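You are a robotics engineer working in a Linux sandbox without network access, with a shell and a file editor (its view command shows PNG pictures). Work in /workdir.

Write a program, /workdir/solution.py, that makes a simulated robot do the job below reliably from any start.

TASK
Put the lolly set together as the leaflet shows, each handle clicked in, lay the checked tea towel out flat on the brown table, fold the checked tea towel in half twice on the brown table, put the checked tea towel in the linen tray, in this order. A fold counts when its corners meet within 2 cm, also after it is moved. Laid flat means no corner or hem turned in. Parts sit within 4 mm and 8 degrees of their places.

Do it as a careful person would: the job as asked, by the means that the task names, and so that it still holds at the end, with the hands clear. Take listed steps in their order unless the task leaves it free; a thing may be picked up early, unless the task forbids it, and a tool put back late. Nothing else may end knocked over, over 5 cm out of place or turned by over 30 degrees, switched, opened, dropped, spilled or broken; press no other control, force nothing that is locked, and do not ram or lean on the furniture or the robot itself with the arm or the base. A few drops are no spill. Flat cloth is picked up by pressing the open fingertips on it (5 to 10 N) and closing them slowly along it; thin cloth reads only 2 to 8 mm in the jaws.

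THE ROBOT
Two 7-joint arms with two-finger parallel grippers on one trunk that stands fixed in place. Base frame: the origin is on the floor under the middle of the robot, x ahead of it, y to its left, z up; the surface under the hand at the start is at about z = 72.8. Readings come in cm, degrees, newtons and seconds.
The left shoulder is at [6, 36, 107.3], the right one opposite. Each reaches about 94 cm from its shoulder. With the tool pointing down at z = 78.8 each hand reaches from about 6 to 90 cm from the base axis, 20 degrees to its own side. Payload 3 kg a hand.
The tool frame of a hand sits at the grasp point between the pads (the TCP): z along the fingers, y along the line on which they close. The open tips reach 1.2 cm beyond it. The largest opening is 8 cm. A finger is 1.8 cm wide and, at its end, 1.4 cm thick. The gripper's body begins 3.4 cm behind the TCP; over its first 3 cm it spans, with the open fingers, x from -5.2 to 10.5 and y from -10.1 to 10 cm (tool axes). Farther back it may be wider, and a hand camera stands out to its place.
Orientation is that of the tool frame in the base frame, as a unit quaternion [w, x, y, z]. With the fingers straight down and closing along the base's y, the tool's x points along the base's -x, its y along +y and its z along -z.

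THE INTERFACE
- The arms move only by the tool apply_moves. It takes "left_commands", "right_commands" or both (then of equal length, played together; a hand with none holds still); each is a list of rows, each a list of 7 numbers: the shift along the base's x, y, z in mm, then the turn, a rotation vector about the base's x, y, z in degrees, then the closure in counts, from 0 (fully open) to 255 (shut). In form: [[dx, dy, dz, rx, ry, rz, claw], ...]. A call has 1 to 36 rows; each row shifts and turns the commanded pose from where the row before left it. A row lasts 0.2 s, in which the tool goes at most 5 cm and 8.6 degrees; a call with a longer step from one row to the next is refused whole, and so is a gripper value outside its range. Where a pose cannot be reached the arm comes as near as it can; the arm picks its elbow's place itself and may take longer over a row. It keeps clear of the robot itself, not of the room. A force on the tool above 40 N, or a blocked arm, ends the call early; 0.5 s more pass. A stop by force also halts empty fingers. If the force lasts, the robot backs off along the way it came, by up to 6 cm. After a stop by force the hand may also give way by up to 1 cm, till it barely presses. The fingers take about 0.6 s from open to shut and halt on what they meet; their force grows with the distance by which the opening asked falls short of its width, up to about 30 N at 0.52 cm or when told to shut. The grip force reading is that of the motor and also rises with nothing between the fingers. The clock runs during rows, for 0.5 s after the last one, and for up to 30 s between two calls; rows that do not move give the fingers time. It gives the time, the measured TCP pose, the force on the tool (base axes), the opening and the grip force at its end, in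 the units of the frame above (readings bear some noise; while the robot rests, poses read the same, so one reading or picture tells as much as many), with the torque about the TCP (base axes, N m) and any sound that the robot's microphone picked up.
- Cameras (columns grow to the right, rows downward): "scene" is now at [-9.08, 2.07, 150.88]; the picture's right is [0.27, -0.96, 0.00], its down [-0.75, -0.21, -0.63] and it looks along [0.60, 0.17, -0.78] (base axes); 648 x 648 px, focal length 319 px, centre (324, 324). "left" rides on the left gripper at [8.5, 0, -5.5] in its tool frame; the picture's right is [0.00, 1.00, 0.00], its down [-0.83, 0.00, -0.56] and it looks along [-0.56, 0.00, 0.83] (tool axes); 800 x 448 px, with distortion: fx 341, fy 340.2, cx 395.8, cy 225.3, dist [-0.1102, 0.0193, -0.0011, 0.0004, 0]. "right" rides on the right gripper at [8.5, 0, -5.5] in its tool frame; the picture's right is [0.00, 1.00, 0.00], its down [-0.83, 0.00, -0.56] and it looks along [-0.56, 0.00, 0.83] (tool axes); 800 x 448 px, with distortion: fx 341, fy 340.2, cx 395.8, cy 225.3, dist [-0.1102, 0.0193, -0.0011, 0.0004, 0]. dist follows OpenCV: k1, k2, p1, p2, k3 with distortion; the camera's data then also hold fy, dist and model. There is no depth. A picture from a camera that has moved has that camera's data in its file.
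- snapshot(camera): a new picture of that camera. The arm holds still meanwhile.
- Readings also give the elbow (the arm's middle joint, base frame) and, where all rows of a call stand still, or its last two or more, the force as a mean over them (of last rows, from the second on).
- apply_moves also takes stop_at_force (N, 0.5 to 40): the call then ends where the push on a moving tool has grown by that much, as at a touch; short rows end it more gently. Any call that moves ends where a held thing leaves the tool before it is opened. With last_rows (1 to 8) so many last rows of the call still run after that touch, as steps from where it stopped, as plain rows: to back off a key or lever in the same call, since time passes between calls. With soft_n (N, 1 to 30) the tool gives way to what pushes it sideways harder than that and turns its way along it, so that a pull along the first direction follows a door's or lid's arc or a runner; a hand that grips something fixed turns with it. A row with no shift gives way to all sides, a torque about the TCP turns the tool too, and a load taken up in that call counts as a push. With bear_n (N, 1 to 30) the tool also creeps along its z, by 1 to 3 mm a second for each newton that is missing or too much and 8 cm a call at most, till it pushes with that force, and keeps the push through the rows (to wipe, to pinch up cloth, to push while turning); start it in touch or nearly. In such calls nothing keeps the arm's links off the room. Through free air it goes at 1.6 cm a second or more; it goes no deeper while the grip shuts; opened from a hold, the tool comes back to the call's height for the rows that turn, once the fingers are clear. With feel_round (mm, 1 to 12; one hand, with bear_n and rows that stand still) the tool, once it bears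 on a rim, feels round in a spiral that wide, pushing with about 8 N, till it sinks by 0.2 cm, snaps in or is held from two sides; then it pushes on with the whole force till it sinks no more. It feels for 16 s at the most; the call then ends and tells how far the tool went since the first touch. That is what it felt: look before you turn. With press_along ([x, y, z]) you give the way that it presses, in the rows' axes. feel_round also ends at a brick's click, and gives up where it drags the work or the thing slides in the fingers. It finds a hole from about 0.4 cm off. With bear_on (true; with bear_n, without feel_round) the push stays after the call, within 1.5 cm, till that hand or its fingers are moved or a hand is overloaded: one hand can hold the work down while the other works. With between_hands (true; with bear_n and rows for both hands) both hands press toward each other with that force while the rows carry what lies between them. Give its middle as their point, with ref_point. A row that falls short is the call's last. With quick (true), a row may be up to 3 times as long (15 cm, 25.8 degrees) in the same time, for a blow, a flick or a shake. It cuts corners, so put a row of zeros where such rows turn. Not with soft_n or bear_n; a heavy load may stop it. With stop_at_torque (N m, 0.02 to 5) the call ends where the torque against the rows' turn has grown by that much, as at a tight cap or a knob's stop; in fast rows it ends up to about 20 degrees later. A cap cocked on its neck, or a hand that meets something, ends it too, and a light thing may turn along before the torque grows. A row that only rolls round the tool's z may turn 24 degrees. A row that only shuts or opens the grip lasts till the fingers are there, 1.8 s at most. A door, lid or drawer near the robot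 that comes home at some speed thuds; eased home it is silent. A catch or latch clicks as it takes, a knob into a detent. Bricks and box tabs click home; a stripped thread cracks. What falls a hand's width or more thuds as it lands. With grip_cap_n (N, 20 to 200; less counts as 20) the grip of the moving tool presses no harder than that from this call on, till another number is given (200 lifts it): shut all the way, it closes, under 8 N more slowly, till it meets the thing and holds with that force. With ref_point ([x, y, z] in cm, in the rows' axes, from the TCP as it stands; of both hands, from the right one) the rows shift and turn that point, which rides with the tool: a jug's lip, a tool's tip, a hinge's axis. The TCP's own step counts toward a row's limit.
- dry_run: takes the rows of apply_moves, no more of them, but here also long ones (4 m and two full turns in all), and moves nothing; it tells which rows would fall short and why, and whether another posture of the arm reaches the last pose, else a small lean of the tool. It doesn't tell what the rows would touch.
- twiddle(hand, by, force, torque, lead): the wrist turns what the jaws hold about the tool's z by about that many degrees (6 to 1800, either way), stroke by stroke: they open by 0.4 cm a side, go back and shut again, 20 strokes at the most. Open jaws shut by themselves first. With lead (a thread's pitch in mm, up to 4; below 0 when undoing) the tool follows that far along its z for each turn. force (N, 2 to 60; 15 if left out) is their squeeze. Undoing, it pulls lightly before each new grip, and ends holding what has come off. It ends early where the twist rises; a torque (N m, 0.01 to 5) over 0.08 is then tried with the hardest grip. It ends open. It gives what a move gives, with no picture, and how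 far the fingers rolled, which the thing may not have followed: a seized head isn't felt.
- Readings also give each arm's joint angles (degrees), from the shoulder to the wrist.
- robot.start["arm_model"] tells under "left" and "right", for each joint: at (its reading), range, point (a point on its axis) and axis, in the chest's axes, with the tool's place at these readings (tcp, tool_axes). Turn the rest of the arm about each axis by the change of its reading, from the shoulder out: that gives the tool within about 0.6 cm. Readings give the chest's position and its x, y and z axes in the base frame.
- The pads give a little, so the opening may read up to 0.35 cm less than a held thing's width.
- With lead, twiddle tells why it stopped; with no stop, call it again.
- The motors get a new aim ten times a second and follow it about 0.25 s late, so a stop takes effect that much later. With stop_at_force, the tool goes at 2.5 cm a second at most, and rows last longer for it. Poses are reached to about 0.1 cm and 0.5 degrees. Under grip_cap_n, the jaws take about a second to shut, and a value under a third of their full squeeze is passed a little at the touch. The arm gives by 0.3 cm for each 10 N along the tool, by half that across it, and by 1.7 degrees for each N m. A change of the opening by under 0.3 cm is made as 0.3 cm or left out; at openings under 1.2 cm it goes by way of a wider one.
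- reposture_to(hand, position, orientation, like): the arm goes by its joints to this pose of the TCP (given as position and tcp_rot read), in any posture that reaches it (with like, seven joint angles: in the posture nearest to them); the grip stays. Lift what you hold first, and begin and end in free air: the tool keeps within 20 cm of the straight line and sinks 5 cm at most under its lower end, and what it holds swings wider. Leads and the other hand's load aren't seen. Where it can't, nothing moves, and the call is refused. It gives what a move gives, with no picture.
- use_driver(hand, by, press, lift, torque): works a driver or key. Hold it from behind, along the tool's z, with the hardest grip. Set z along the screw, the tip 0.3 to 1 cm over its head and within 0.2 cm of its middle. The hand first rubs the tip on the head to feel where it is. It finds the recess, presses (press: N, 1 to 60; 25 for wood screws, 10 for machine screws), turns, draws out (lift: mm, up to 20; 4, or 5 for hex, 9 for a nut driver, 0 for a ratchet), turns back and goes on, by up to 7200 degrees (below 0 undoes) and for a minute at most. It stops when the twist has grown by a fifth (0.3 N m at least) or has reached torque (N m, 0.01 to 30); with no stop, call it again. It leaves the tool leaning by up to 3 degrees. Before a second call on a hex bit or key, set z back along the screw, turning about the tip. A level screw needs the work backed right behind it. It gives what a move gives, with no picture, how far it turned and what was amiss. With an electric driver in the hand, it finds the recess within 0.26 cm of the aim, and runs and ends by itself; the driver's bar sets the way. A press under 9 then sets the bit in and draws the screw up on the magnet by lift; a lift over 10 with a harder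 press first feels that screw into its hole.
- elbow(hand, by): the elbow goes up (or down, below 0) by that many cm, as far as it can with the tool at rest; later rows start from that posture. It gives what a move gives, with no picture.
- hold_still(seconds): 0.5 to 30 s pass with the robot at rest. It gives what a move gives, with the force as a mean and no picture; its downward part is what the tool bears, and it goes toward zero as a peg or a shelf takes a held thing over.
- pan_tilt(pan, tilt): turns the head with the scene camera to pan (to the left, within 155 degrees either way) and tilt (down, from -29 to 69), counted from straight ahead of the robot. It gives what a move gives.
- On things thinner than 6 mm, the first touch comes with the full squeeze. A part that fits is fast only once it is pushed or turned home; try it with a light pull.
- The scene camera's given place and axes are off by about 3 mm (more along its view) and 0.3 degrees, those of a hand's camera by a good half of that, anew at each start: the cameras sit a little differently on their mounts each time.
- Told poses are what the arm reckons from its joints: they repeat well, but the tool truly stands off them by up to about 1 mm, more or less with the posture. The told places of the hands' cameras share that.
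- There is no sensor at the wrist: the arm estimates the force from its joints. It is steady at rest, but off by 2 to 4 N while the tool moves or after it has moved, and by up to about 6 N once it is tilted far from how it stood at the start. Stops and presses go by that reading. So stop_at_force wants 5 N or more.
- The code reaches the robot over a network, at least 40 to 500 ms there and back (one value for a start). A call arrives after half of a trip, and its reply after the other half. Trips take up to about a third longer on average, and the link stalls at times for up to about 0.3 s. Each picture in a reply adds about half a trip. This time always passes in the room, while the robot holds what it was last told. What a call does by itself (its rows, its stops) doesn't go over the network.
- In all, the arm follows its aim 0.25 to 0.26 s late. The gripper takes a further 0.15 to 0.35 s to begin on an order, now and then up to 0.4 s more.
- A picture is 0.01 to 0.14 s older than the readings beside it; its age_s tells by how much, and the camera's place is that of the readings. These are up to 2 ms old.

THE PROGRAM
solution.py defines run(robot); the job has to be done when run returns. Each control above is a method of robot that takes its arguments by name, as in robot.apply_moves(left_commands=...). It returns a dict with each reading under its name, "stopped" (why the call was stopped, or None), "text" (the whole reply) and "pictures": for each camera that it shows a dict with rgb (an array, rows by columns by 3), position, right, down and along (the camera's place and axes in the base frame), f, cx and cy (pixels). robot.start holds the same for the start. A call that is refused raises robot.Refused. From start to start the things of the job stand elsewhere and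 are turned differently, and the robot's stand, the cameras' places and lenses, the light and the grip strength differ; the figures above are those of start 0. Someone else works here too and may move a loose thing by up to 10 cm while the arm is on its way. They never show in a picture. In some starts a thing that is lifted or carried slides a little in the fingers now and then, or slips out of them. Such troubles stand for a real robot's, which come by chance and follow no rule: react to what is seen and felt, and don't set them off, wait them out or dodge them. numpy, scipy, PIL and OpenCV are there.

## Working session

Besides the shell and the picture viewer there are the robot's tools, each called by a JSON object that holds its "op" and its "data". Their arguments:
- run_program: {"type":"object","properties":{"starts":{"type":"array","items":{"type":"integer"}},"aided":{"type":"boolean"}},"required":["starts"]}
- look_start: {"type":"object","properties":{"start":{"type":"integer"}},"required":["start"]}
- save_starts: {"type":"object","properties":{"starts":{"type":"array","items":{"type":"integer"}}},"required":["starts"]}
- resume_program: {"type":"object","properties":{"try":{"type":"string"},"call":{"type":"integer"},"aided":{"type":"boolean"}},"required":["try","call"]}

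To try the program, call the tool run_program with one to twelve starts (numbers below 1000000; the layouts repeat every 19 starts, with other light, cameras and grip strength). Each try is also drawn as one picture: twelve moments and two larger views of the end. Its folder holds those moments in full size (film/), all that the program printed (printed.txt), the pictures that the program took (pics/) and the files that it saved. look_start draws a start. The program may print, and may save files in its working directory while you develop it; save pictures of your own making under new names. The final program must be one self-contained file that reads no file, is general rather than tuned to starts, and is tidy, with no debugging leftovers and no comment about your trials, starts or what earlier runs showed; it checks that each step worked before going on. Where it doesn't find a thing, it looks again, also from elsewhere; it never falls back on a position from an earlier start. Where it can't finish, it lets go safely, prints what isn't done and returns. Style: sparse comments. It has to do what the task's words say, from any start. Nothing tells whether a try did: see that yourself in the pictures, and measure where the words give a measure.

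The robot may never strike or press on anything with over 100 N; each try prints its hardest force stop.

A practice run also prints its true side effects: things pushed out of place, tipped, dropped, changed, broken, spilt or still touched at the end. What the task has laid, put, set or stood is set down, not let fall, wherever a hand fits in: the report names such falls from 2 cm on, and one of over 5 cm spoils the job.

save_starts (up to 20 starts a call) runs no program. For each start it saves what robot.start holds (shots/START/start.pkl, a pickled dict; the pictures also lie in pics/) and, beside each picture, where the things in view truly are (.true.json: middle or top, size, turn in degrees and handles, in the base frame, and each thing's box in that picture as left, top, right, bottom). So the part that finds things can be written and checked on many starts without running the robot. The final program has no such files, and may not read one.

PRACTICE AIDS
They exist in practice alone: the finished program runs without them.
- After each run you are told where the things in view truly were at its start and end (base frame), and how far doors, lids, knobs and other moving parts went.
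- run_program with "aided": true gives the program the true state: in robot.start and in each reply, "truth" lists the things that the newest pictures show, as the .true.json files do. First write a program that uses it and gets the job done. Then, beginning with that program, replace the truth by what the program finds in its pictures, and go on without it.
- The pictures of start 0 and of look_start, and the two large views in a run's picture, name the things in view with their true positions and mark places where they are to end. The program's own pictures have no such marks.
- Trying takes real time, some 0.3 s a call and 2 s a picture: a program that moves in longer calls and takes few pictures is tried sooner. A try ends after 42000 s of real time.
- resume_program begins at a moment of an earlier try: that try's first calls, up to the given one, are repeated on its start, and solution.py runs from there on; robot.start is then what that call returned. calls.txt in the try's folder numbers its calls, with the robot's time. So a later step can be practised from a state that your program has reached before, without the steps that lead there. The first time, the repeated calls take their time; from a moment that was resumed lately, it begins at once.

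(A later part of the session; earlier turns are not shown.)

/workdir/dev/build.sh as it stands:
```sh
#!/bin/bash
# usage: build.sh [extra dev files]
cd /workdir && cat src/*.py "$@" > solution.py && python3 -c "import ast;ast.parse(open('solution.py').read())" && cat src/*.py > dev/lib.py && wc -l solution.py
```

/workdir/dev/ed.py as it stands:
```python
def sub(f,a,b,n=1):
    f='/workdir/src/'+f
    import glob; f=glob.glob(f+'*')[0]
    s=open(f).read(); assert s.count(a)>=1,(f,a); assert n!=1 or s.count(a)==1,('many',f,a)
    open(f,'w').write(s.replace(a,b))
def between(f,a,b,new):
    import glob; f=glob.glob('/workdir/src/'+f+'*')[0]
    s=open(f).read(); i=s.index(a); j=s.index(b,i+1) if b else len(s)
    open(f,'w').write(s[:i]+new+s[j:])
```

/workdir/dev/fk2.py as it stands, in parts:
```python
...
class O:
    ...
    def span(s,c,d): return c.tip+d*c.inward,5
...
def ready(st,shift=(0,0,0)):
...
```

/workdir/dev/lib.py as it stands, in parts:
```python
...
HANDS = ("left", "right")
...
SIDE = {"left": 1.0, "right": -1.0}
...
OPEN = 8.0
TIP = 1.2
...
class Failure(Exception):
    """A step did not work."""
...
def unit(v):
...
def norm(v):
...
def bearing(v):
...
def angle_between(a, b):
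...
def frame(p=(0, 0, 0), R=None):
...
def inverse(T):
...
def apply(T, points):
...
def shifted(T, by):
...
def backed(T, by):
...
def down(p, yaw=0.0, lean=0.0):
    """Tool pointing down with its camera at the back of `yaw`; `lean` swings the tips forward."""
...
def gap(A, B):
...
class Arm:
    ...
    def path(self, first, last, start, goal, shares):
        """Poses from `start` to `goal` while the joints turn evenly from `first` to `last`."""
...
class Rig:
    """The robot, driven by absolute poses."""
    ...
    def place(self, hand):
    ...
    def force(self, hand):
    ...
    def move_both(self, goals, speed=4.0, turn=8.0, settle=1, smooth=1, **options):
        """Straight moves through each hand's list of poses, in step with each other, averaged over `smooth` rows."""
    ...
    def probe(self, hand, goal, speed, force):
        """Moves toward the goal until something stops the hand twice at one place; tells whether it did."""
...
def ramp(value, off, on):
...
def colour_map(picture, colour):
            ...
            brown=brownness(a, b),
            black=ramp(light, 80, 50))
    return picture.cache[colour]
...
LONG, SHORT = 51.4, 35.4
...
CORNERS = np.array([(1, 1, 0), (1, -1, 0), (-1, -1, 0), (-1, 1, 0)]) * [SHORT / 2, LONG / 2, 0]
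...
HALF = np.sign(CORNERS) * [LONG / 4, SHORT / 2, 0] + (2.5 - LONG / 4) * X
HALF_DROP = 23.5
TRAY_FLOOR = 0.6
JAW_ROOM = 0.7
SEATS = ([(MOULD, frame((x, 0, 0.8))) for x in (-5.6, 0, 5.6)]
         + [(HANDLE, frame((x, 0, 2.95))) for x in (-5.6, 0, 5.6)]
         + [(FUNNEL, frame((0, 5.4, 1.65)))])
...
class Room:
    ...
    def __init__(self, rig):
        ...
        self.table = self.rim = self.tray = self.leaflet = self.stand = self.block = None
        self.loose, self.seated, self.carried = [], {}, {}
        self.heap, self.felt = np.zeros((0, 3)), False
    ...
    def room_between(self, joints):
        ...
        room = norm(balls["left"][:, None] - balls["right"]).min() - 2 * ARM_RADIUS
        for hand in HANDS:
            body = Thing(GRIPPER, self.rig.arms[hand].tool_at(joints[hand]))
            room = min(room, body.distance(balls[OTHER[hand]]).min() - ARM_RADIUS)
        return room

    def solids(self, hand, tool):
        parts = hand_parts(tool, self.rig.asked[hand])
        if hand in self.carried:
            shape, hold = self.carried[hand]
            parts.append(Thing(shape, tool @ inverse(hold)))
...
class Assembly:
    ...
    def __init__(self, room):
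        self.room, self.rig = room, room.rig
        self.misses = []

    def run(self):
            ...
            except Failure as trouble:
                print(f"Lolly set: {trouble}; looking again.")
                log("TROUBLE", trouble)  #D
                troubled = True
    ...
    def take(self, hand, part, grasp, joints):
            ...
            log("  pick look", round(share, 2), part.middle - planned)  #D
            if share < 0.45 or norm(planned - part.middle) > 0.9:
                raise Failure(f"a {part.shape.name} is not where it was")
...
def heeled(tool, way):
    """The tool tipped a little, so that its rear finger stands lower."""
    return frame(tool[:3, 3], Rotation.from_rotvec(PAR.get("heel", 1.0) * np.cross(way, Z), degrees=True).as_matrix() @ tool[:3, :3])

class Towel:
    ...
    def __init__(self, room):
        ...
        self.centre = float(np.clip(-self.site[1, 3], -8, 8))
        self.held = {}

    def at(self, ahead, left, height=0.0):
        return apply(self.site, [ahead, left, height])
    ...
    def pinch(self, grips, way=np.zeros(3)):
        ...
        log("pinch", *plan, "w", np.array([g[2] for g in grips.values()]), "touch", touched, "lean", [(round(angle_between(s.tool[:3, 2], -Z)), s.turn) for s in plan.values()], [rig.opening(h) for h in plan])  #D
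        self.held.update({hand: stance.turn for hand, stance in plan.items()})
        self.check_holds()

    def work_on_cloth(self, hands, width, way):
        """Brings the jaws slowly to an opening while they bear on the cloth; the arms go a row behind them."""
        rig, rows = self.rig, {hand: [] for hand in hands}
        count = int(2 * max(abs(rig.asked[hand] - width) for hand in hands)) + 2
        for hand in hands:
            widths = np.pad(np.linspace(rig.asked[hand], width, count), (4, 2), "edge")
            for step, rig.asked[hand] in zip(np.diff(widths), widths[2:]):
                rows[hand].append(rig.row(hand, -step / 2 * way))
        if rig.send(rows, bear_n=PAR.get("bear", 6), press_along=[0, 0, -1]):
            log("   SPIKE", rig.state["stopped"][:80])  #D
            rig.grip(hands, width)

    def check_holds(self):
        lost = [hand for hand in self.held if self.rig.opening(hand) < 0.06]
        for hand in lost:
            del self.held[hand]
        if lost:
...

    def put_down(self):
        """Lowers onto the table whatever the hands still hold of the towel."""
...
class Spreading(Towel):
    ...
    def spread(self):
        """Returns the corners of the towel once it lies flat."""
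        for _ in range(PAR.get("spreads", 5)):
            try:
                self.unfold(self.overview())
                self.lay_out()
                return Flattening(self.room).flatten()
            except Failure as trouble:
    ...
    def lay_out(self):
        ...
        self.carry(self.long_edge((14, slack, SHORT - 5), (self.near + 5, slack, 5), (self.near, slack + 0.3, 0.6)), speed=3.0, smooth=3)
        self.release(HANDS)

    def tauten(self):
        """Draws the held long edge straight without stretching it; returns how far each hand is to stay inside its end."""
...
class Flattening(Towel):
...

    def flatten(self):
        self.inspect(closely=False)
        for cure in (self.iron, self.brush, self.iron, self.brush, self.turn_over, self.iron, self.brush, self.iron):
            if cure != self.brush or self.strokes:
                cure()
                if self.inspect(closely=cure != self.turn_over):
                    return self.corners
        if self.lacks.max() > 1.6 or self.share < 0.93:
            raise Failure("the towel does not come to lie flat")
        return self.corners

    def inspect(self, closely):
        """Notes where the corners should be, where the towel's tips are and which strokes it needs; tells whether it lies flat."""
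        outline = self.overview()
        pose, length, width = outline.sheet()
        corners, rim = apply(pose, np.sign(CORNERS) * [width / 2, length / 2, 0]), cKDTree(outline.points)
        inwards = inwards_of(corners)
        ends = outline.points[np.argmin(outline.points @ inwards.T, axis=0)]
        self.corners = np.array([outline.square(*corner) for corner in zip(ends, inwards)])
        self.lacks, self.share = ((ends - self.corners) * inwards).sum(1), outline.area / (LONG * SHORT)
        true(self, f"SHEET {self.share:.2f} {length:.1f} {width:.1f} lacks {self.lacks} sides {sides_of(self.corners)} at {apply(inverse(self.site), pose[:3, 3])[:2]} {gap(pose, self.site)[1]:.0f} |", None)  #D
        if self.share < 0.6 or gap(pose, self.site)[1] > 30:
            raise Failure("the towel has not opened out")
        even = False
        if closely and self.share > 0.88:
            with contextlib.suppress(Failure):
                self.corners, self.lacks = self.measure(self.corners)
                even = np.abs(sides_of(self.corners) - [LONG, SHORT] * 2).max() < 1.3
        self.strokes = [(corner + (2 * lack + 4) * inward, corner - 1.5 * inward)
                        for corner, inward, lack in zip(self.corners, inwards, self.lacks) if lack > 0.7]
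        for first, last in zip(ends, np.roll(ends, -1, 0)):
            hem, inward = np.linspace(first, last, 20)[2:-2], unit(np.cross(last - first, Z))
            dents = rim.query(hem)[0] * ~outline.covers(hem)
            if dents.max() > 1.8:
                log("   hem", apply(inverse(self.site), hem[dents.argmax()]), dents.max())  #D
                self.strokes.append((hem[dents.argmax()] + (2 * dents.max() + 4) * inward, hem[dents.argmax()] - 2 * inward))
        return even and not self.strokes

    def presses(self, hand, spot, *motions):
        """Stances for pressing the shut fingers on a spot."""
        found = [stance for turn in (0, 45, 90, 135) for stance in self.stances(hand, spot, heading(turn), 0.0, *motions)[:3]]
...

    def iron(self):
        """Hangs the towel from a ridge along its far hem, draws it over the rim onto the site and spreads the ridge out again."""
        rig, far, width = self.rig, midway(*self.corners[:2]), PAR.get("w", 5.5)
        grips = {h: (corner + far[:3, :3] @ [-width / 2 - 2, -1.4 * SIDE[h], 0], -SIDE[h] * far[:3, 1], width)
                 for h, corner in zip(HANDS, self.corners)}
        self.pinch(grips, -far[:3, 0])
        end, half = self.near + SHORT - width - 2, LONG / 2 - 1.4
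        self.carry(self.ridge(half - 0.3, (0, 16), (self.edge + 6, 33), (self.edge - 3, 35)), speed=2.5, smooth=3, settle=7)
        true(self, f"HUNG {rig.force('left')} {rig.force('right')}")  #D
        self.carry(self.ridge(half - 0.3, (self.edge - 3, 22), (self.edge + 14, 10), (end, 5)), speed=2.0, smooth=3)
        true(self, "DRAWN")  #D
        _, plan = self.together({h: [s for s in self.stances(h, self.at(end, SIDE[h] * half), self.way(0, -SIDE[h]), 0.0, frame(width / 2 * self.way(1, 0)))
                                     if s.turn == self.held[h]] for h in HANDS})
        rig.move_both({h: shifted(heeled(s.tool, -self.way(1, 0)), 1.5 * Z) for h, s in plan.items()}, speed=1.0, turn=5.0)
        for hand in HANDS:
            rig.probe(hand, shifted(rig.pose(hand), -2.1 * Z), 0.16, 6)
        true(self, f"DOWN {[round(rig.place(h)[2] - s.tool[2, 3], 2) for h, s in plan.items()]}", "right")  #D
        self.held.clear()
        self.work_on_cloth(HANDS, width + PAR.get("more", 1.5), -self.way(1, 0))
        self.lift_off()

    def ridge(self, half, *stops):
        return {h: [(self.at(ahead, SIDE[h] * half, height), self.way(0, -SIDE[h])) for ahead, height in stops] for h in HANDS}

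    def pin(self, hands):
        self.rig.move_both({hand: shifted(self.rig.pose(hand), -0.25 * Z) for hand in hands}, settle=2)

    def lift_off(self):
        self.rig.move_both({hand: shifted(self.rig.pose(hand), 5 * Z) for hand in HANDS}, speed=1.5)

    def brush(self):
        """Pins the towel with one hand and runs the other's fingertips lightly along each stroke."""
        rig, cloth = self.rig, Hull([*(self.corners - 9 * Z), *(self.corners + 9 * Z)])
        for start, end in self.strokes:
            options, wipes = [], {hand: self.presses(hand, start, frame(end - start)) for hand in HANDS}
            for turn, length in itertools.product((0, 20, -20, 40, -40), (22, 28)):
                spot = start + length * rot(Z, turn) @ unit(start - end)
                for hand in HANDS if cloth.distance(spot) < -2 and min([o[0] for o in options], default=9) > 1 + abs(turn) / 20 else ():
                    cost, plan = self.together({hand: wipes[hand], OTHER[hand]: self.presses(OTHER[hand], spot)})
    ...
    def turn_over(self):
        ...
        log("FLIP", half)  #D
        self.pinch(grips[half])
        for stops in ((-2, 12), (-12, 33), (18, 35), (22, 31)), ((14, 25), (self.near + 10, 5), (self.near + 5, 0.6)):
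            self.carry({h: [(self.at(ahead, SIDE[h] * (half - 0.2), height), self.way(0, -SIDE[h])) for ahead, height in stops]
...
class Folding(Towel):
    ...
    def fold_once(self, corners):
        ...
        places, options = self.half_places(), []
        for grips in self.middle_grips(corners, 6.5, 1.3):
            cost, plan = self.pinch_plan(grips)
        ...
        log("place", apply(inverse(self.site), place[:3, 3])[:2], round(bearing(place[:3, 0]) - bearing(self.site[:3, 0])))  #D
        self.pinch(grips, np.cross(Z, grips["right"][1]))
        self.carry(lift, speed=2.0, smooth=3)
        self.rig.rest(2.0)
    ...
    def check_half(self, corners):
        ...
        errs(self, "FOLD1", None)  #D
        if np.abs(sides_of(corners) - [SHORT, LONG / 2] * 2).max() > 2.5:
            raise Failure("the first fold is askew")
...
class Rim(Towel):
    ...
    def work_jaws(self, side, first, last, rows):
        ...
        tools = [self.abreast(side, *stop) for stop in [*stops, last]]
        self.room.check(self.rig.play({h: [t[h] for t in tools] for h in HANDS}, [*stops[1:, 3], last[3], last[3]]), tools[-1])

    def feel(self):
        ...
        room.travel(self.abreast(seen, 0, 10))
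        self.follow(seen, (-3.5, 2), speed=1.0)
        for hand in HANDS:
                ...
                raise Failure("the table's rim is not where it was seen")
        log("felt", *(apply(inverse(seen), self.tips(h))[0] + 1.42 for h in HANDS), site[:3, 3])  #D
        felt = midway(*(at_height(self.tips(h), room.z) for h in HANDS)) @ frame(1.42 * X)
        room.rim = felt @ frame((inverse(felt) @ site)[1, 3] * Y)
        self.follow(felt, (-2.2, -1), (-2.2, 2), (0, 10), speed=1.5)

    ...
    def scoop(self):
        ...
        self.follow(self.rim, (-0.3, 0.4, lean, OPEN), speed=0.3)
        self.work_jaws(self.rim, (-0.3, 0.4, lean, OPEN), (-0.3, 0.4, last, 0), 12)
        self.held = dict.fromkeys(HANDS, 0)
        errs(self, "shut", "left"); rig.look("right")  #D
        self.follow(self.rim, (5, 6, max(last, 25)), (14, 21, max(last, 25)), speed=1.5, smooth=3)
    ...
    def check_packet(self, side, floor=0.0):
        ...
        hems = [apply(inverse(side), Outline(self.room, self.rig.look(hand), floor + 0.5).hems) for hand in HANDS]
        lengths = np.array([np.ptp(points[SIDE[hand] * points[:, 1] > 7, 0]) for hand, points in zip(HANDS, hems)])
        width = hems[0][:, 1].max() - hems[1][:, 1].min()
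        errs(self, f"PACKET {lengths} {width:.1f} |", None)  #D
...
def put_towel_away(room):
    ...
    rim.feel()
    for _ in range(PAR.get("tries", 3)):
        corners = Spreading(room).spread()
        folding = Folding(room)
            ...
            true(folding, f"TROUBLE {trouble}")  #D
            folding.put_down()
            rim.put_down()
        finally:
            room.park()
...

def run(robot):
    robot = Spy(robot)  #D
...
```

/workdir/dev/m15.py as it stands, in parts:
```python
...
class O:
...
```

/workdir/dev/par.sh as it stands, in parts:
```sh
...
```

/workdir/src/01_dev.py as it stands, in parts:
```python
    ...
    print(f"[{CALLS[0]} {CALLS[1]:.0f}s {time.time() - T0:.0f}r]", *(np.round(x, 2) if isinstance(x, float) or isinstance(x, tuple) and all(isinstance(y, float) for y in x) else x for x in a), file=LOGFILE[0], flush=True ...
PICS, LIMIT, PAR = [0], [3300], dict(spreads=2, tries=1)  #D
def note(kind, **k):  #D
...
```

View /workdir/dev/a.png

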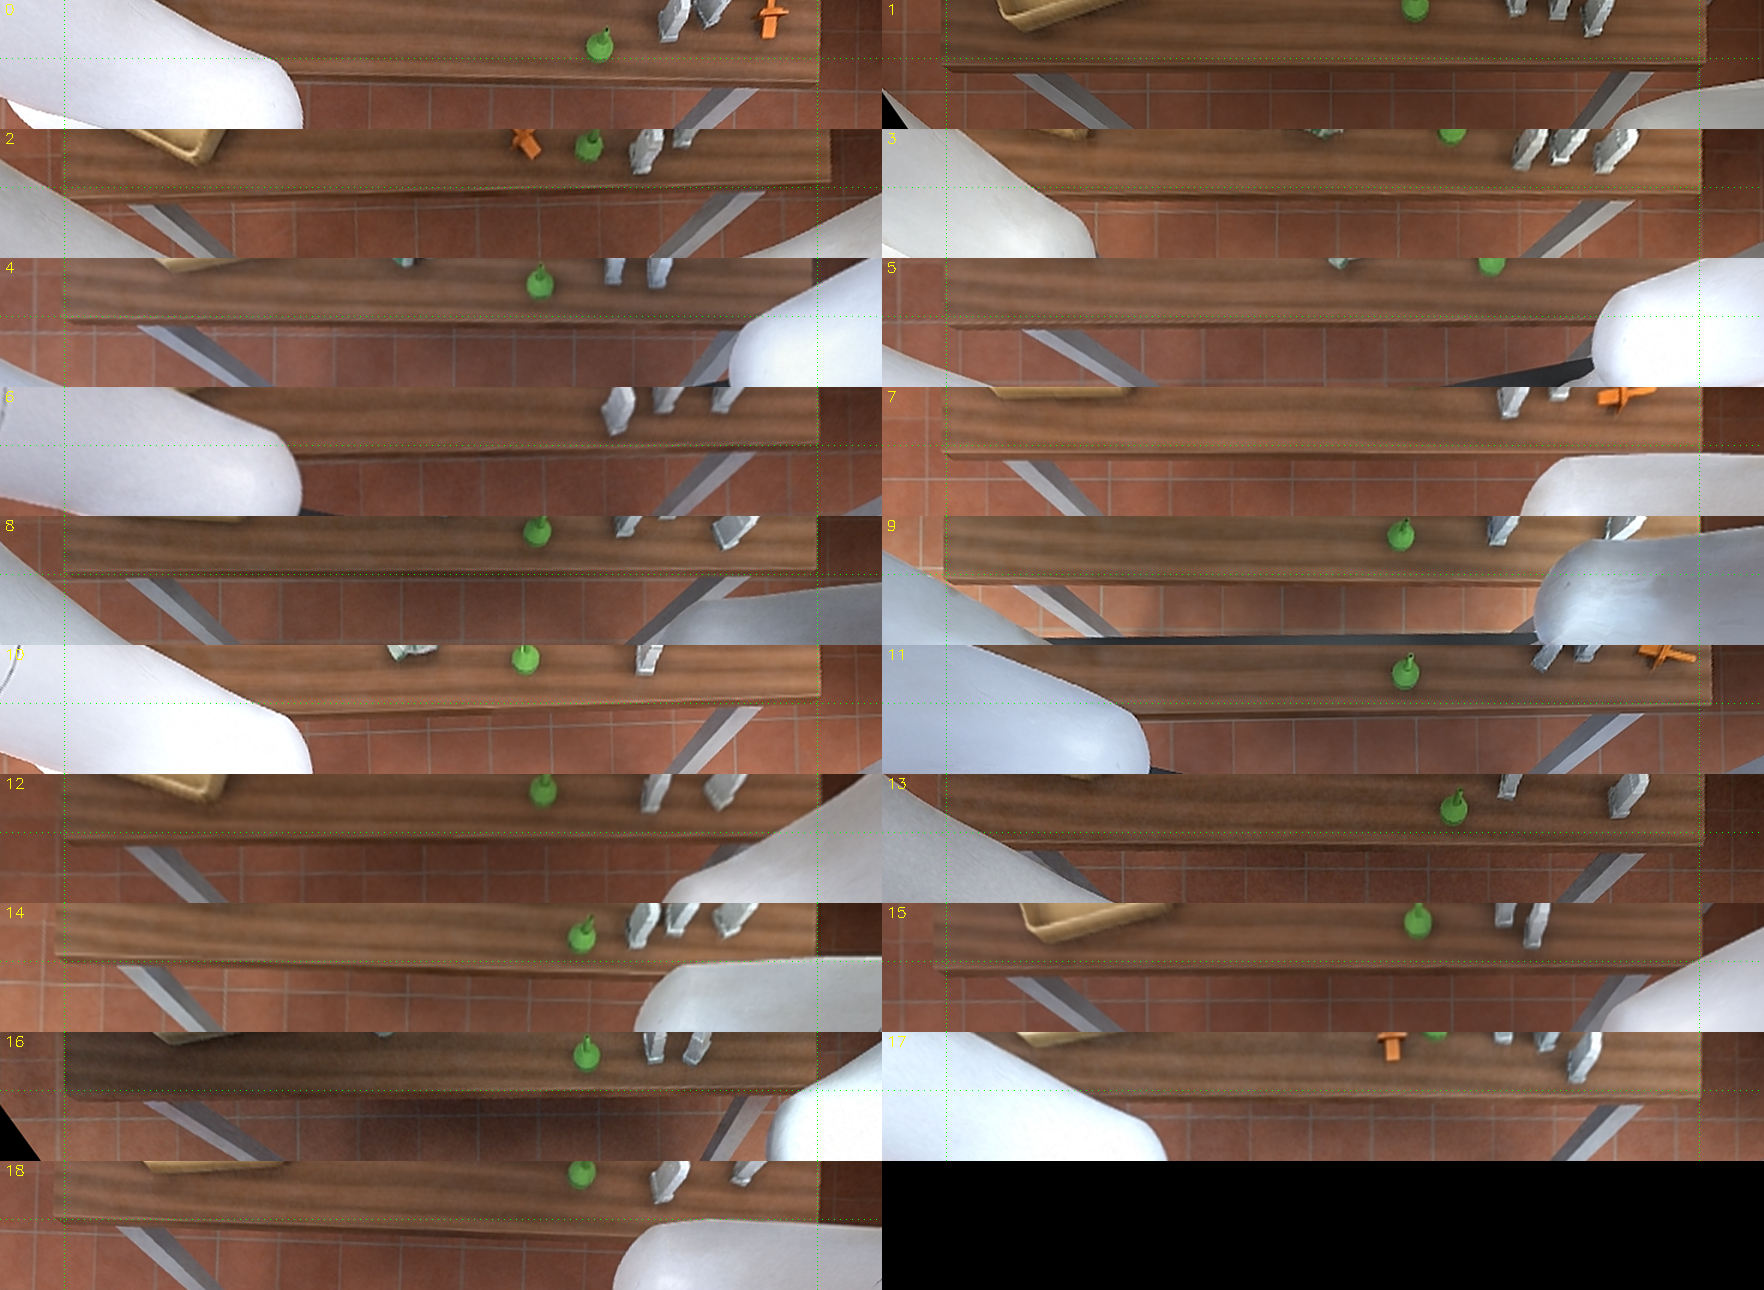

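```bash
cd /workdir/dev; cp -r ../src ../old/src_105 2>/dev/null; cat > e.py <<'E'
from ed import *
# vision
sub('10','black=ramp(light, 80, 50))','black=ramp(light / np.median(light[-150:, 250:-250]), 0.7, 0.45))')
# shared holds
sub('18','self.loose, self.seated, self.carried = [], {}, {}','self.loose, self.seated, self.carried, self.pinched = [], {}, {}, {}')
sub('32','self.room, self.rig = room, room.rig\n        self.site','self.room, self.rig, self.held = room, room.rig, room.pinched\n        self.site')
sub('32','''-8, 8))
        self.held = {}
''','''-8, 8))
''')
sub('32','PAR.get("heel", 1.0) * np.cross(way, Z)','np.cross(way, Z)')
sub('32','tipped a little, so','tipped by a degree, so')
sub('32','PAR.get("bear", 6)','6')
sub('32','for _ in range(PAR.get("spreads", 5)):\n            try:\n                self.unfold(self.overview())\n                self.lay_out()\n',
'''for attempt in range(5):
            if attempt >= PAR["spreads"]: break  #D
            try:
                outline = self.overview()
                if attempt or outline.area < 0.85 * LONG * SHORT:
                    self.unfold(outline)
                    self.lay_out()
''')
# flatten
between('33','    def flatten(self):','    def presses(','''    def flatten(self):
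        self.inspect()
        for step, cure in enumerate((self.iron, self.brush, self.iron, self.brush, self.turn_over, self.iron, self.brush, self.iron)):
            if not self.strokes and self.slack < 0.7 + 0.12 * step:
                return self.corners
            if self.strokes or cure == self.iron:
                try:
                    cure()
                except Missed as miss:
                    log("MISSED", miss)  #D
                    self.let_lie()
                self.inspect()
        if self.lacks.max() > 1.6 or self.share < 0.93:
            raise Failure("the towel does not come to lie flat")
        return self.corners

    def inspect(self):
        """Notes where the corners should be, how much each lacks of its tip, how slack the hems lie and which strokes they need."""
        outline = self.overview()
        pose, length, width = outline.sheet()
        corners, rim = apply(pose, np.sign(CORNERS) * [width / 2, length / 2, 0]), cKDTree(outline.points)
        inwards = inwards_of(corners)
        ends = outline.points[np.argmin(outline.points @ inwards.T, axis=0)]
        self.corners = np.array([outline.square(*corner) for corner in zip(ends, inwards)])
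        self.lacks, self.share, self.slack = ((ends - self.corners) * inwards).sum(1), outline.area / (LONG * SHORT), np.inf
        true(self, f"SHEET {self.share:.2f} {length:.1f} {width:.1f} lacks {self.lacks} sides {sides_of(self.corners)} at {apply(inverse(self.site), pose[:3, 3])[:2]} {gap(pose, self.site)[1]:.0f} |", None)  #D
        if self.share < 0.6 or gap(pose, self.site)[1] > 30:
            raise Failure("the towel has not opened out")
        if self.share > 0.85:
            with contextlib.suppress(Failure):
                self.corners, self.lacks = self.measure(self.corners)
                self.slack = np.abs(sides_of(self.corners) - [LONG, SHORT] * 2).max()
        self.strokes = [(corner + (2 * lack + 4) * inward, corner - 1.5 * inward)
                        for corner, inward, lack in zip(self.corners, inwards, self.lacks) if lack > 0.7]
        for first, last in zip(ends, np.roll(ends, -1, 0)):
            hem, inward = np.linspace(first, last, 20)[2:-2], unit(np.cross(last - first, Z))
            dents, nearest = rim.query(hem)
            dents *= ~outline.covers(hem) & outline.sure[nearest]
            if dents.max() > 1.8:
                log("   hem", apply(inverse(self.site), hem[dents.argmax()]), dents.max())  #D
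                self.strokes.append((hem[dents.argmax()] + (2 * dents.max() + 4) * inward, hem[dents.argmax()] - 2 * inward))

''')
between('33','    def iron(self):','    def ridge(','''    def iron(self):
        """Hangs the towel from a ridge along its far hem, draws it over the rim onto the site and spreads the ridge out again."""
        rig, far, back = self.rig, midway(*self.corners[:2]), -self.way(1, 0)
        self.pinch({h: (corner + far[:3, :3] @ [-5.8, -NIP * SIDE[h], 0], -SIDE[h] * far[:3, 1], RIDGE)
                    for h, corner in zip(HANDS, self.corners)}, -far[:3, 0])
        end, half = self.near + SHORT - 5.8 - RIDGE / 2, LONG / 2 - NIP
        self.carry(self.ridge(half - 0.3, (0, 16), (self.edge + 6, 33), (self.edge - 3, 35)), speed=2.5, smooth=3, settle=7)
        true(self, f"HUNG {rig.force('left')} {rig.force('right')}")  #D
        self.carry(self.ridge(half - 0.3, (self.edge - 3, 22), (self.edge + 14, 10), (end, 5)), speed=2.0, smooth=3)
        _, plan = self.together({h: [s for s in self.stances(h, self.at(end, SIDE[h] * half), self.way(0, -SIDE[h]), 0.0, frame(-3.7 * back))
                                     if s.turn == self.held[h]] for h in HANDS})
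        if not plan:
            log("NO TOUCHDOWN")  #D
            self.carry(self.ridge(half, (end, 0.6)))
            return self.release(HANDS)
        rig.move_both({h: shifted(heeled(s.tool, back), 1.5 * Z) for h, s in plan.items()}, speed=1.0, turn=5.0)
        for hand in HANDS:
            rig.probe(hand, shifted(rig.pose(hand), -2.1 * Z), 0.16, 6)
        true(self, f"DOWN {[round(rig.place(h)[2] - s.tool[2, 3], 2) for h, s in plan.items()]}")  #D
        self.held.clear()
        self.work_on_cloth(HANDS, RIDGE + 1.5, back)
        rig.move_both({h: shifted(rig.pose(h), 0.4 * self.way(0, SIDE[h])) for h in HANDS}, speed=0.2, settle=2)
        self.lift_off()

''')
sub('33','''    def lift_off(self):
        self.rig.move_both({hand: shifted(self.rig.pose(hand), 5 * Z) for hand in HANDS}, speed=1.5)

''','')
sub('32','''    def put_down(self):''','''    def lift_off(self):
        self.rig.move_both({hand: shifted(self.rig.pose(hand), 5 * Z) for hand in HANDS}, speed=1.5)

    def let_lie(self):
        """Undoes a pinch of which only one hand has made a ridge."""
        self.held.clear()
        self.rig.move_both({hand: shifted(self.rig.pose(hand), -0.7 * Z) for hand in HANDS}, speed=0.3)
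        self.work_on_cloth(HANDS, RIDGE + 1, np.zeros(3))
        self.lift_off()

    def put_down(self):''')
sub('32','''        self.held.update({hand: stance.turn for hand, stance in plan.items()})
        self.check_holds()
''','''        self.held.update({hand: stance.turn for hand, stance in plan.items()})
        self.check_holds()

    def pinch_sides(self, grips, way=np.zeros(3)):
        """Pinches the flat towel with both hands; if either gets no thin ridge, it is smoothed out again."""
        try:
            self.pinch(grips, way)
        except Failure:
            if max(self.tips(hand)[2] for hand in HANDS) > self.room.z + 2:
                raise
        if len(self.held) == 2 and max(map(self.rig.opening, HANDS)) < 0.9:
            return True
        log("MISSED")  #D
        self.held.clear()
        self.rig.move_both({hand: shifted(self.rig.pose(hand), -0.7 * Z) for hand in HANDS}, speed=0.3)
        self.work_on_cloth(HANDS, RIDGE + 1, way)
        self.lift_off()
        return False
''')
between('32','    def let_lie(self):','    def put_down(self):','')
sub('33','''                try:
                    cure()
                except Missed as miss:
                    log("MISSED", miss)  #D
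                    self.let_lie()
''','''                cure()
''')
sub('33','''        self.pinch({h: (corner + far[:3, :3] @ [-5.8, -NIP * SIDE[h], 0], -SIDE[h] * far[:3, 1], RIDGE)
                    for h, corner in zip(HANDS, self.corners)}, -far[:3, 0])
''','''        if not self.pinch_sides({h: (corner + far[:3, :3] @ [-5.8, -NIP * SIDE[h], 0], -SIDE[h] * far[:3, 1], RIDGE)
                                 for h, corner in zip(HANDS, self.corners)}, -far[:3, 0]):
            return
''')
sub('33','''            return self.release(HANDS)
''','''            self.release(HANDS)
            return
''')
sub('33','''        self.pinch(grips[half])
''','''        if not self.pinch_sides(grips[half]):
            return
''')
sub('12','HALF_DROP = 23.5','HALF_DROP = 23.5\nRIDGE, NIP = 5.9, 1.6  # The opening with which a ridge is pinched up, and how far inside a hem.')
sub('34','self.middle_grips(corners, 6.5, 1.3)','self.middle_grips(corners, RIDGE, NIP)')
sub('34','''        self.pinch(grips, np.cross(Z, grips["right"][1]))
''','''        if not self.pinch_sides(grips):
            raise Failure("the hands got no good hold of the towel's middle")
''')
sub('34','''        if np.abs(sides_of(corners) - [SHORT, LONG / 2] * 2).max() > 2.5:''','''        excess = sides_of(corners) - [SHORT, LONG / 2] * 2
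        if excess[1:].max() > 1.15 or np.abs(excess).max() > 2.5 or lacks[2:].max() > 1.2:''')
# rim
sub('35','''[*stops[1:, 3], last[3], last[3]]), tools[-1])''','''[*stops[1:, 3], last[3], last[3]]), {})''')
sub('35','''        self.work_jaws(self.rim, (-0.3, 0.4, lean, OPEN), (-0.3, 0.4, last, 0), 12)
        self.held = dict.fromkeys(HANDS, 0)
''','''        self.held.update(left=0, right=0)
        self.work_jaws(self.rim, (-0.3, 0.4, lean, OPEN), (-0.3, 0.4, last, 0), 12)
''')
between('35','        self.follow(seen, (-3.5, 2), speed=1.0)','        log("felt"','''        for hand in HANDS:
            for ahead in (-3.5, -6, -8.5):
                room.go({hand: self.abreast(seen, ahead, 2)[hand]}, speed=1.5)
                if not rig.probe(hand, self.abreast(seen, ahead, -1.2)[hand], 0.4, 7):
                    break
                room.go({hand: shifted(rig.pose(hand), 2 * Z)})
            if self.tips(hand)[2] > room.z - 0.6 or not rig.probe(hand, self.abreast(seen, 4, -1.2)[hand], 0.3, 6):
                raise Failure("the table's rim is not where it was seen")
''')
sub('35','''        self.follow(felt, (-2.2, -1)''','''        room.table.pose = felt @ frame((0.7, (inverse(felt) @ room.table.pose)[1, 3], 0))
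        self.follow(felt, (-2.2, -1)''')
sub('35','''        lengths = np.array([np.ptp(points[SIDE[hand] * points[:, 1] > 7, 0]) for hand, points in zip(HANDS, hems)])
''','''        hems = [np.vstack([points[SIDE[hand] * points[:, 1] > 7], 5 * X]) for hand, points in zip(HANDS, hems)]
        lengths = np.array([np.ptp(points[:, 0]) for points in hems])
''')
sub('22','if share < 0.45 or norm(planned - part.middle) > 0.9:','if share < (0.45 if back else 0.3) or norm(planned - part.middle) > 0.9:')
sub('22','''                print(f"Lolly set: {trouble}; looking again.")
''','')
sub('90','for _ in range(PAR.get("tries", 3)):\n','for attempt in range(4):\n        if attempt >= PAR["tries"]: break  #D\n')
sub('90','''            folding.put_down()
            rim.put_down()
''','''            folding.put_down()
''')
between('90','def run(robot):',None,'''def do_job(room):
    room.go({h: shifted(room.rig.pose(h), [-4, 0, 10]) for h in HANDS})
    room.park()
    room.calibrate_cameras()
    room.find_furniture()
    Assembly(room).run()
    room.park()
    dump(room, f'room{CALLS[0]}.pkl'); log("ASSEMBLED")  #D
    put_towel_away(room)


def run(robot):
    robot = Spy(robot)  #D
    room = Room(Rig(robot))
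    try:
        do_job(room)
    except (Failure, robot.Refused) as trouble:
        print(f"Not done: {'' if len(room.seated) == len(SEATS) else 'the lolly set and '}the towel, as {trouble}.")
        with contextlib.suppress(Failure):
            if room.carried:
                Assembly(room).recover()
            elif room.pinched:
                Towel(room).put_down()
    with contextlib.suppress(Failure):
        room.park()
''')
E
python3 e.py && ./build.sh; sed -i 's/dict(spreads=2, tries=1)/dict(spreads=2, tries=2)/; s/\[3300\]/[4200]/' ../src/01_dev.py; ./build.sh; grep -n "PAR" ../src/*.py | grep -v "#D"; cat m25.py m15.py
```

```text
2814 solution.py
2814 solution.py
from fk2 import *
out=[]
def lg(*a):
    t=' '.join(map(str,a))
    if a[0]=='WIPE': out.append(f'{a[1] and a[1][0]}{min(a[3],default=np.inf):.1f}{a[4]}')
    elif a[0]=='IRON': out.append(f'I{a[1].argmin()}:{a[1].min():.1f}{a[2]}')
    elif 'escape' in t or 'wiped' in t: out.append(t.strip()[:1])
lib.log=lg
for st in map(int,sys.argv[1:]):
    room=ready(st,eval(os.environ.get('SH','(0,0,0)'))); S=Flattening(room); out.clear(); t0=time.time()
    c=S.corners=apply(S.site,CORNERS+(S.near+SHORT/2)*X+.2*Z); inw=inwards_of(c)
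    try:
        S.iron(); room.park()
        S.strokes=[(c[k]+7*inw[k],c[k]-1.5*inw[k]) for k in range(4)]; S.brush()
        room.park(); S.turn_over(); room.park()
    except Failure as e: out.append(str(e))
    print(st,round(time.time()-t0),round(gap(S.site,room.rim)[1]),*out,flush=True)
from fake import *
lib.LOGFILE[0]=open('/dev/null','w')
lib.tell=lib.true=lib.errs=lambda *a:None; lib.PAR={}
class O:
    def __init__(s,*a): pass
    def corner_like(s,tip,inward,w): return Corner(tip,inward,90)
    def span(s,c,d): return c.tip+d*c.inward,5
    def square(s,t,i): return t
    def reach(s,t,i): return 0
lib.Outline=O
def pr(s,h,g,*a): s.move(h,g); return False
Rig.probe=pr; Rim.check_packet=lambda *a:None
lib.locate_tray=lambda room:room.park()
def take(s,hand,part,grasp,joints):
    s.room.travel({hand:backed(s.pick_pose(part,grasp),10)},{hand:joints}); s.rig.move(hand,s.pick_pose(part,grasp)); s.room.carried[hand]=part.shape,inverse(part.pose)@s.rig.pose(hand)
Assembly.take=take
for st in map(int,sys.argv[1:]):
    t0=time.time()
    room=fake_room(st); room.loose=[]; rig=room.rig; rig.robot.floor={h:.2 for h in HANDS}; out=[]
    A=Assembly(room); room.seated={k:Thing(s,A.seat(k)) for k,(s,_) in enumerate(SEATS)}
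    for _ in range(3):
        if not A.make_room(): break
        out.append('M'); room.park()
    room.tray=Thing(TRAY_WALLS,room.tray.pose); home=room.tray.pose; room.rim=room.rim_site()
    S=Folding(room); R=Rim(room); out.append(f'rim{room.rim[:2,3].round()} free {Thing(LANE,room.rim).distance(room.stand.skin).min():.0f},{Thing(LANE,room.rim).distance(room.block.skin).min():.0f},{Thing(SHEET,S.site).distance(room.stand.skin).min():.0f}')
    lib.log=lambda *a: setattr(lib,'LAST',a) or out.append(' '.join(str(np.round(x,1) if not isinstance(x,(str,list)) else x) for x in a)) if a[0] in('berth','PARK escape') or a[0]=='fold options' and min(a[1],default=9e9)>1e9 else None
    pinch=S.pinch; carry=S.carry; follow=R.follow
    rb=lambda:room.room_between({x:rig.joints(x) for x in HANDS})
    ln=lambda:'/'.join(f'{angle_between(rig.pose(h)[:3,2],-Z):.0f}' for h in HANDS)
    def p2(g):
        pinch(g); out.append(f'P{ln()}<{rb():.0f}>')
    def c2(*a,**k):
        carry(*a,**k); out.append((ln() if ln()!='0/0' else '')+(f'<{rb():.0f}>' if rb()<4 else '.'))
    def f2(*a,**k):
        follow(*a,**k); c=min(clearance(room.solids(h,rig.pose(h)),room.obstacles(room.tray)) for h in HANDS)
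        if c<2.5 or rb()<2: out.append(f'!{a[-1][:2]}{c:.1f}<{rb():.0f}>')
    S.pinch=p2; S.carry=c2; R.follow=f2
    try:
        R.room.rim=room.rim_site(); c,_=Spreading(room).measure(apply(S.site,CORNERS))
        side,hm=S.near_end(S.check_half(S.fold_once(c))); out.append(f'slide{np.round(gap(side,room.rim))}'); side=R.fold_again(side,hm); R.draw_out(side); b=R.berth(); room.park(); slide_tray(room,b@frame(R=rot(Z,90)))
        R.lay_in(b); room.park(); slide_tray(room,home)
    except Failure as e:
        import traceback; out.append('FAIL '+str(e)[:20]+str([f.name for f in traceback.extract_tb(e.__traceback__)][1:])+str([rig.place(h).round() for h in HANDS]))
    print(st,' '.join(out),round(time.time()-t0),flush=True)
```

```bash
cd /workdir/dev; sed -i 's/def p2(g):/def p2(g,*a):/; s/pinch(g); out/pinch(g,*a); out/' m15.py; sed -i "s/elif 'escape' in t or 'wiped' in t:/elif 'escape' in t or 'wiped' in t or 'NO TOUCH' in t or 'MISSED' in t:/; s/elif a\[0\]=='IRON': .*/elif a[0]=='pinch': out.append(str([x[0] for x in a[-2]]))/" m25.py; ./par.sh m25.py | cut -c1-150
```

```text
0 0 0 the hands cannot get at the towel
1 9 3 [1, 1] l0.7[12, 12] w r0.2[0, 0] w r0.2[0, 0] w l0.0[0, 0] w [0, 0]
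2 9 0 [1, 1] l0.3[0, 12] w r0.3[12, 0] w r0.5[12, 0] w l0.6[12, 0] w [0, 0]
3 9 3 [1, 1] l0.3[0, 12] w r0.3[0, 12] w r0.0[0, 0] w l0.9[12, 0] w [0, 0]
4 10 6 [1, 1] l0.3[0, 12] w r0.7[12, 0] w r0.7[12, 0] w l0.3[0, 0] w [0, 0]
5 10 3 [1, 1] l0.3[0, 12] w r0.0[0, 0] w r1.0[35, 0] w l0.4[0, 0] w [0, 0]
6 13 3 [1, 1] l0.3[0, 12] w r0.6[12, 0] w r0.0[0, 0] w r0.8[24, 0] w [0, 0]
7 9 0 [1, 1] l0.8[12, 0] w r0.3[0, 12] w r0.9[24, 12] w l0.0[0, 0] w [0, 0]
8 10 0 [1, 1] l0.4[0, 12] w r0.9[12, 0] w r0.8[12, 0] w l0.6[0, 0] w [0, 0]
9 10 0 [1, 1] l0.2[0, 0] w r0.4[12, 0] w r1.2[35, 0] w l1.0[35, 0] w [0, 0]
10 12 0 [1, 24] N l0.6[0, 24] w r1.5[35, 0] w r0.0[0, 0] w l2.2[24, 12] w [0, 24]
11 0 0 the hands cannot get at the towel
12 10 3 [1, 1] l1.8[24, 0] w r0.3[0, 12] w r0.8[12, 12] w l0.0[0, 0] w [0, 0]
13 9 0 [1, 12] l0.3[0, 12] w r0.9[12, 12] w r0.0[0, 0] w l0.6[12, 0] w [0, 0]
14 12 0 [1, 1] linfNone r0.3[0, 12] w l0.9[24, 0] w l0.0[0, 0] w [0, 0]
15 9 6 [1, 1] l0.8[12, 12] w r0.8[12, 12] w r0.3[0, 0] w l0.0[0, 0] w [0, 0]
16 10 6 [1, 1] l0.6[12, 0] w r0.6[12, 0] w r0.2[0, 0] w l0.0[0, 0] w [0, 0]
17 10 0 [1, 1] l0.3[0, 12] w r0.6[12, 12] w r0.0[0, 0] w l1.1[24, 12] w [0, 0]
18 9 3 [1, 1] l1.7[12, 0] w r0.4[0, 12] w r0.9[24, 12] w l0.0[0, 0] w [0, 0]
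```

```bash
cd /workdir/dev; cat > m29.py <<'E'
from fk2 import *
ims=[]
for st in map(int,sys.argv[1:]):
    room=ready(st); S=Flattening(room); rig=room.rig
    im=np.full((400,560,3),255,'u1'); px=lambda P:np.round(np.array([280,370])-4*apply(inverse(room.table.pose),np.reshape(P,(-1,3)))[:,[1,0]]).astype('i4')
    for t in room.things():
        P=t.skin; P=P[np.argsort(P[:,2])]
        for u,p in zip(px(P),P): cv2.circle(im,tuple(u),1,(0,0,255) if p[2]>room.z+4.4 else (150,150,150),-1)
    c=apply(S.site,CORNERS+(S.near+SHORT/2)*X); cv2.polylines(im,[px(c)],True,(0,150,0)); cv2.polylines(im,[px(apply(room.table.pose,np.array([(0,-64,0),(0,64,0),(70,64,0),(70,-64,0.)])))],True,(0,0,0))
    out=[]
    for h in HANDS:
        sp=S.at(S.near+SHORT-5.8,SIDE[h]*(LONG/2-1.6)); tool=backed(down(sp,bearing(S.way(0,-SIDE[h]))),TIP)
        cv2.polylines(im,[cv2.convexHull(px(hand_parts(tool,5.9)[-1].skin))],True,(255,0,0))
        out.append((round(rig.arms[h].span(sp)),[(round(s.cost,1),round(angle_between(s.tool[:3,2],-Z)),s.turn) for s in S.stances(h,sp,S.way(0,-SIDE[h]),5.9)[:2]]))
    print(st,out,round(S.near-S.edge,1))
    cv2.putText(im,str(st),(4,14),0,.5,(0,0,0)); ims.append(im)
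tile(ims,3)
E
python3 m29.py 0 11 10 13 14 6
```

```text
0 [(57, [(0.0, 0, 0), (0.2, 0, 180)]), (74, [])] 3.0
11 [(54, [(0.0, 0, 0), (0.2, 0, 180)]), (71, [])] 3.0
10 [(58, [(0.0, 0, 0), (0.2, 0, 180)]), (81, [(np.float64(1.4), 24, 0), (np.float64(1.6), 24, 180)])] 3.0
13 [(64, [(0.0, 0, 0), (0.2, 0, 180)]), (74, [(0.7, 12, 0), (0.9, 12, 180)])] 3.0
14 [(77, [(0.0, 0, 0), (np.float64(0.2), 0, 180)]), (62, [(0.0, 0, 0), (0.2, 0, 180)])] 3.0
6 [(54, [(0.0, 0, 0), (0.2, 0, 180)]), (75, [(0.0, 0, 0), (0.3, 12, 0)])] 3.8
```

View /workdir/dev/a.png

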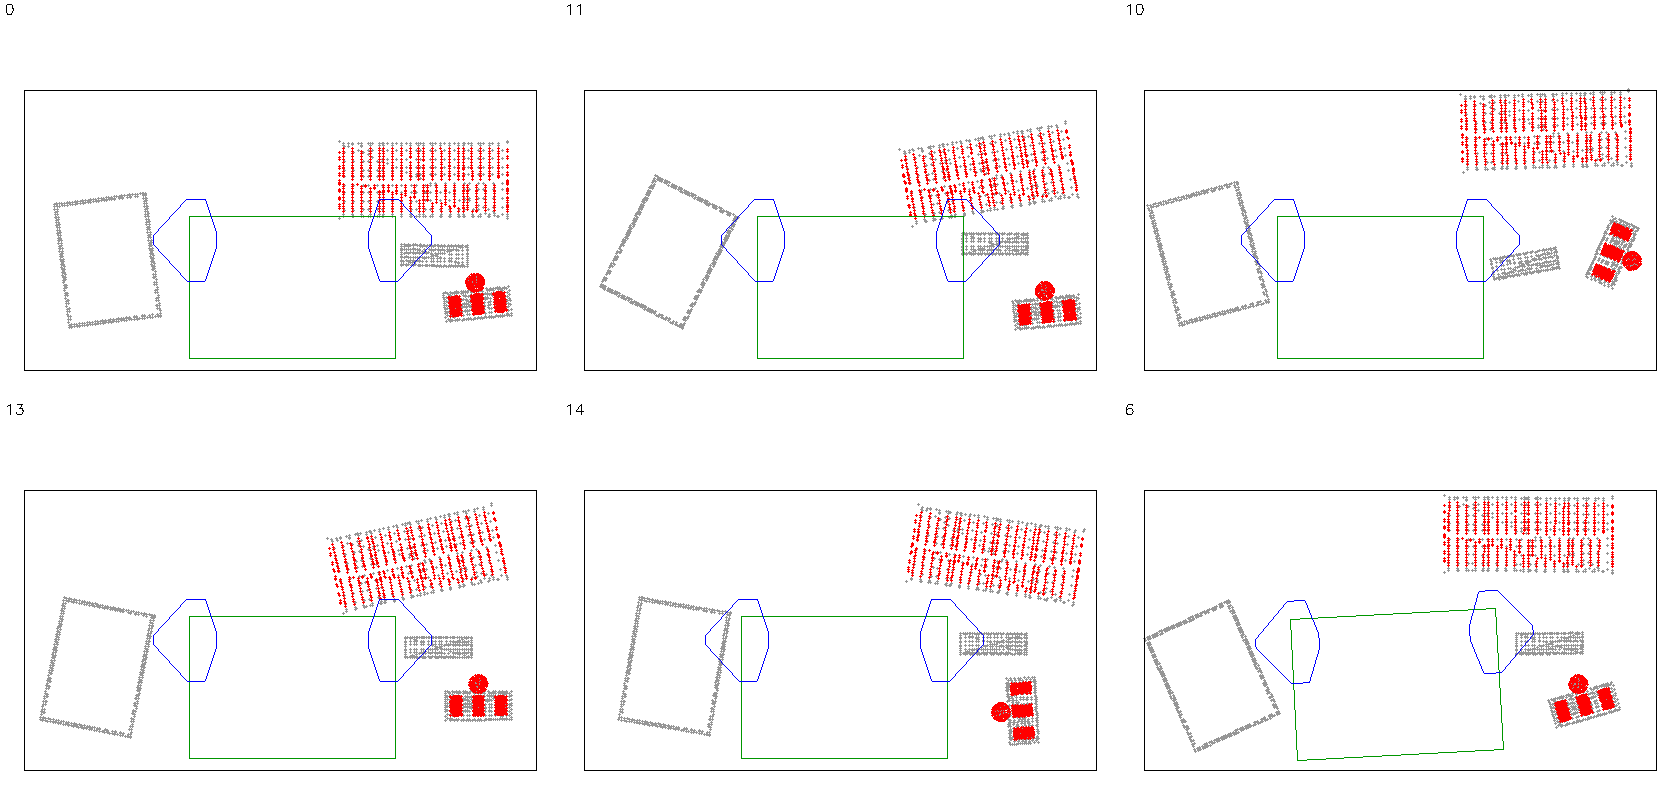

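```bash
cd /workdir/dev; sed -i "s/room=ready(st);/room=real(f'099_start{st}');/" m29.py; python3 m29.py 0 11 10 13 14 6; grep -n "LEAFLET\|^BLOCK\|^GRIPPER" -A2 ../src/12_models.py | cut -c1-220; python3 - <<'E'
import sys; sys.path.insert(0,'/workdir/dev')
from v3 import *
a=cv2.imread('/workdir/dev/a.png')
ims=[]
for r in ['099_start0','099_start11','099_start10']:
    room=load_room(r)
    fs=sorted(glob.glob(rundir(r)+'/pics/*scene.png'),key=lambda f:int(os.path.basename(f).split('_')[0]))
    p=load(fs[-1]); v=around(p,apply(room.table.pose,[30,0,0]),400,240,1.4); outl(v,[room.leaflet]); ims.append(v.im)
cv2.imwrite('/workdir/dev/a.png',np.vstack([a[:400],np.hstack(ims)]))
E
```

```text
0 [(57, [(0.0, 0, 0), (0.2, 0, 180)]), (74, [])] 3.0
11 [(55, [(0.0, 0, 0), (0.2, 0, 180)]), (70, [])] 3.0
10 [(58, [(0.0, 0, 0), (0.2, 0, 180)]), (81, [(np.float64(1.4), 24, 0), (np.float64(1.6), 24, 180)])] 3.0
13 [(64, [(0.0, 0, 0), (0.2, 0, 180)]), (74, [(0.7, 12, 0), (0.9, 12, 180)])] 3.0
14 [(77, [(0.0, 0, 0), (np.float64(0.2), 0, 180)]), (62, [(0.0, 0, 0), (0.2, 0, 180)])] 3.0
6 [(54, [(0.0, 0, 0), (0.2, 0, 180)]), (74, [(0.0, 0, 0), (0.3, 12, 0)])] 3.8
19:BLOCK = Shape("block", "wood", [taper((0, 16.4, 5.2), (3.0, 16.4, 5.2))], grain=0.9)
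20-TRAY = Shape("tray", "wood", [rounded(31.0, 23.0, 1.0, 0, 3.5)], grain=1.5)
21-TRAY_WALLS = Shape("tray", "wood", [box((s * 14.9, -11.5, 0), (s * 15.5, 11.5, 3.5)) for s in (-1, 1)]
--
23:LEAFLET = Shape("leaflet", "pale", [taper((0, 19.3, 42.0), (26.5, 0.3, 42.0))], grain=2.0)
24-TABLE = Shape("table", "brown", [box((0, -64, -3), (70, 64, 0))], grain=30.0)
25-PLATE = Shape("plate", "black", [box((-15, -52, 70), (16.5, 52, 74))], grain=30.0)
--
50:GRIPPER = Shape("gripper", "pale",
51-                [taper((-3.4, 3.9, 20.0), (-5.0, 4.2, 20.5), (-10.0, 4.8, 20.2)),
52-                 box((-5.2, -1.8, -7.6), (-2.0, 1.8, -4.5)),
```

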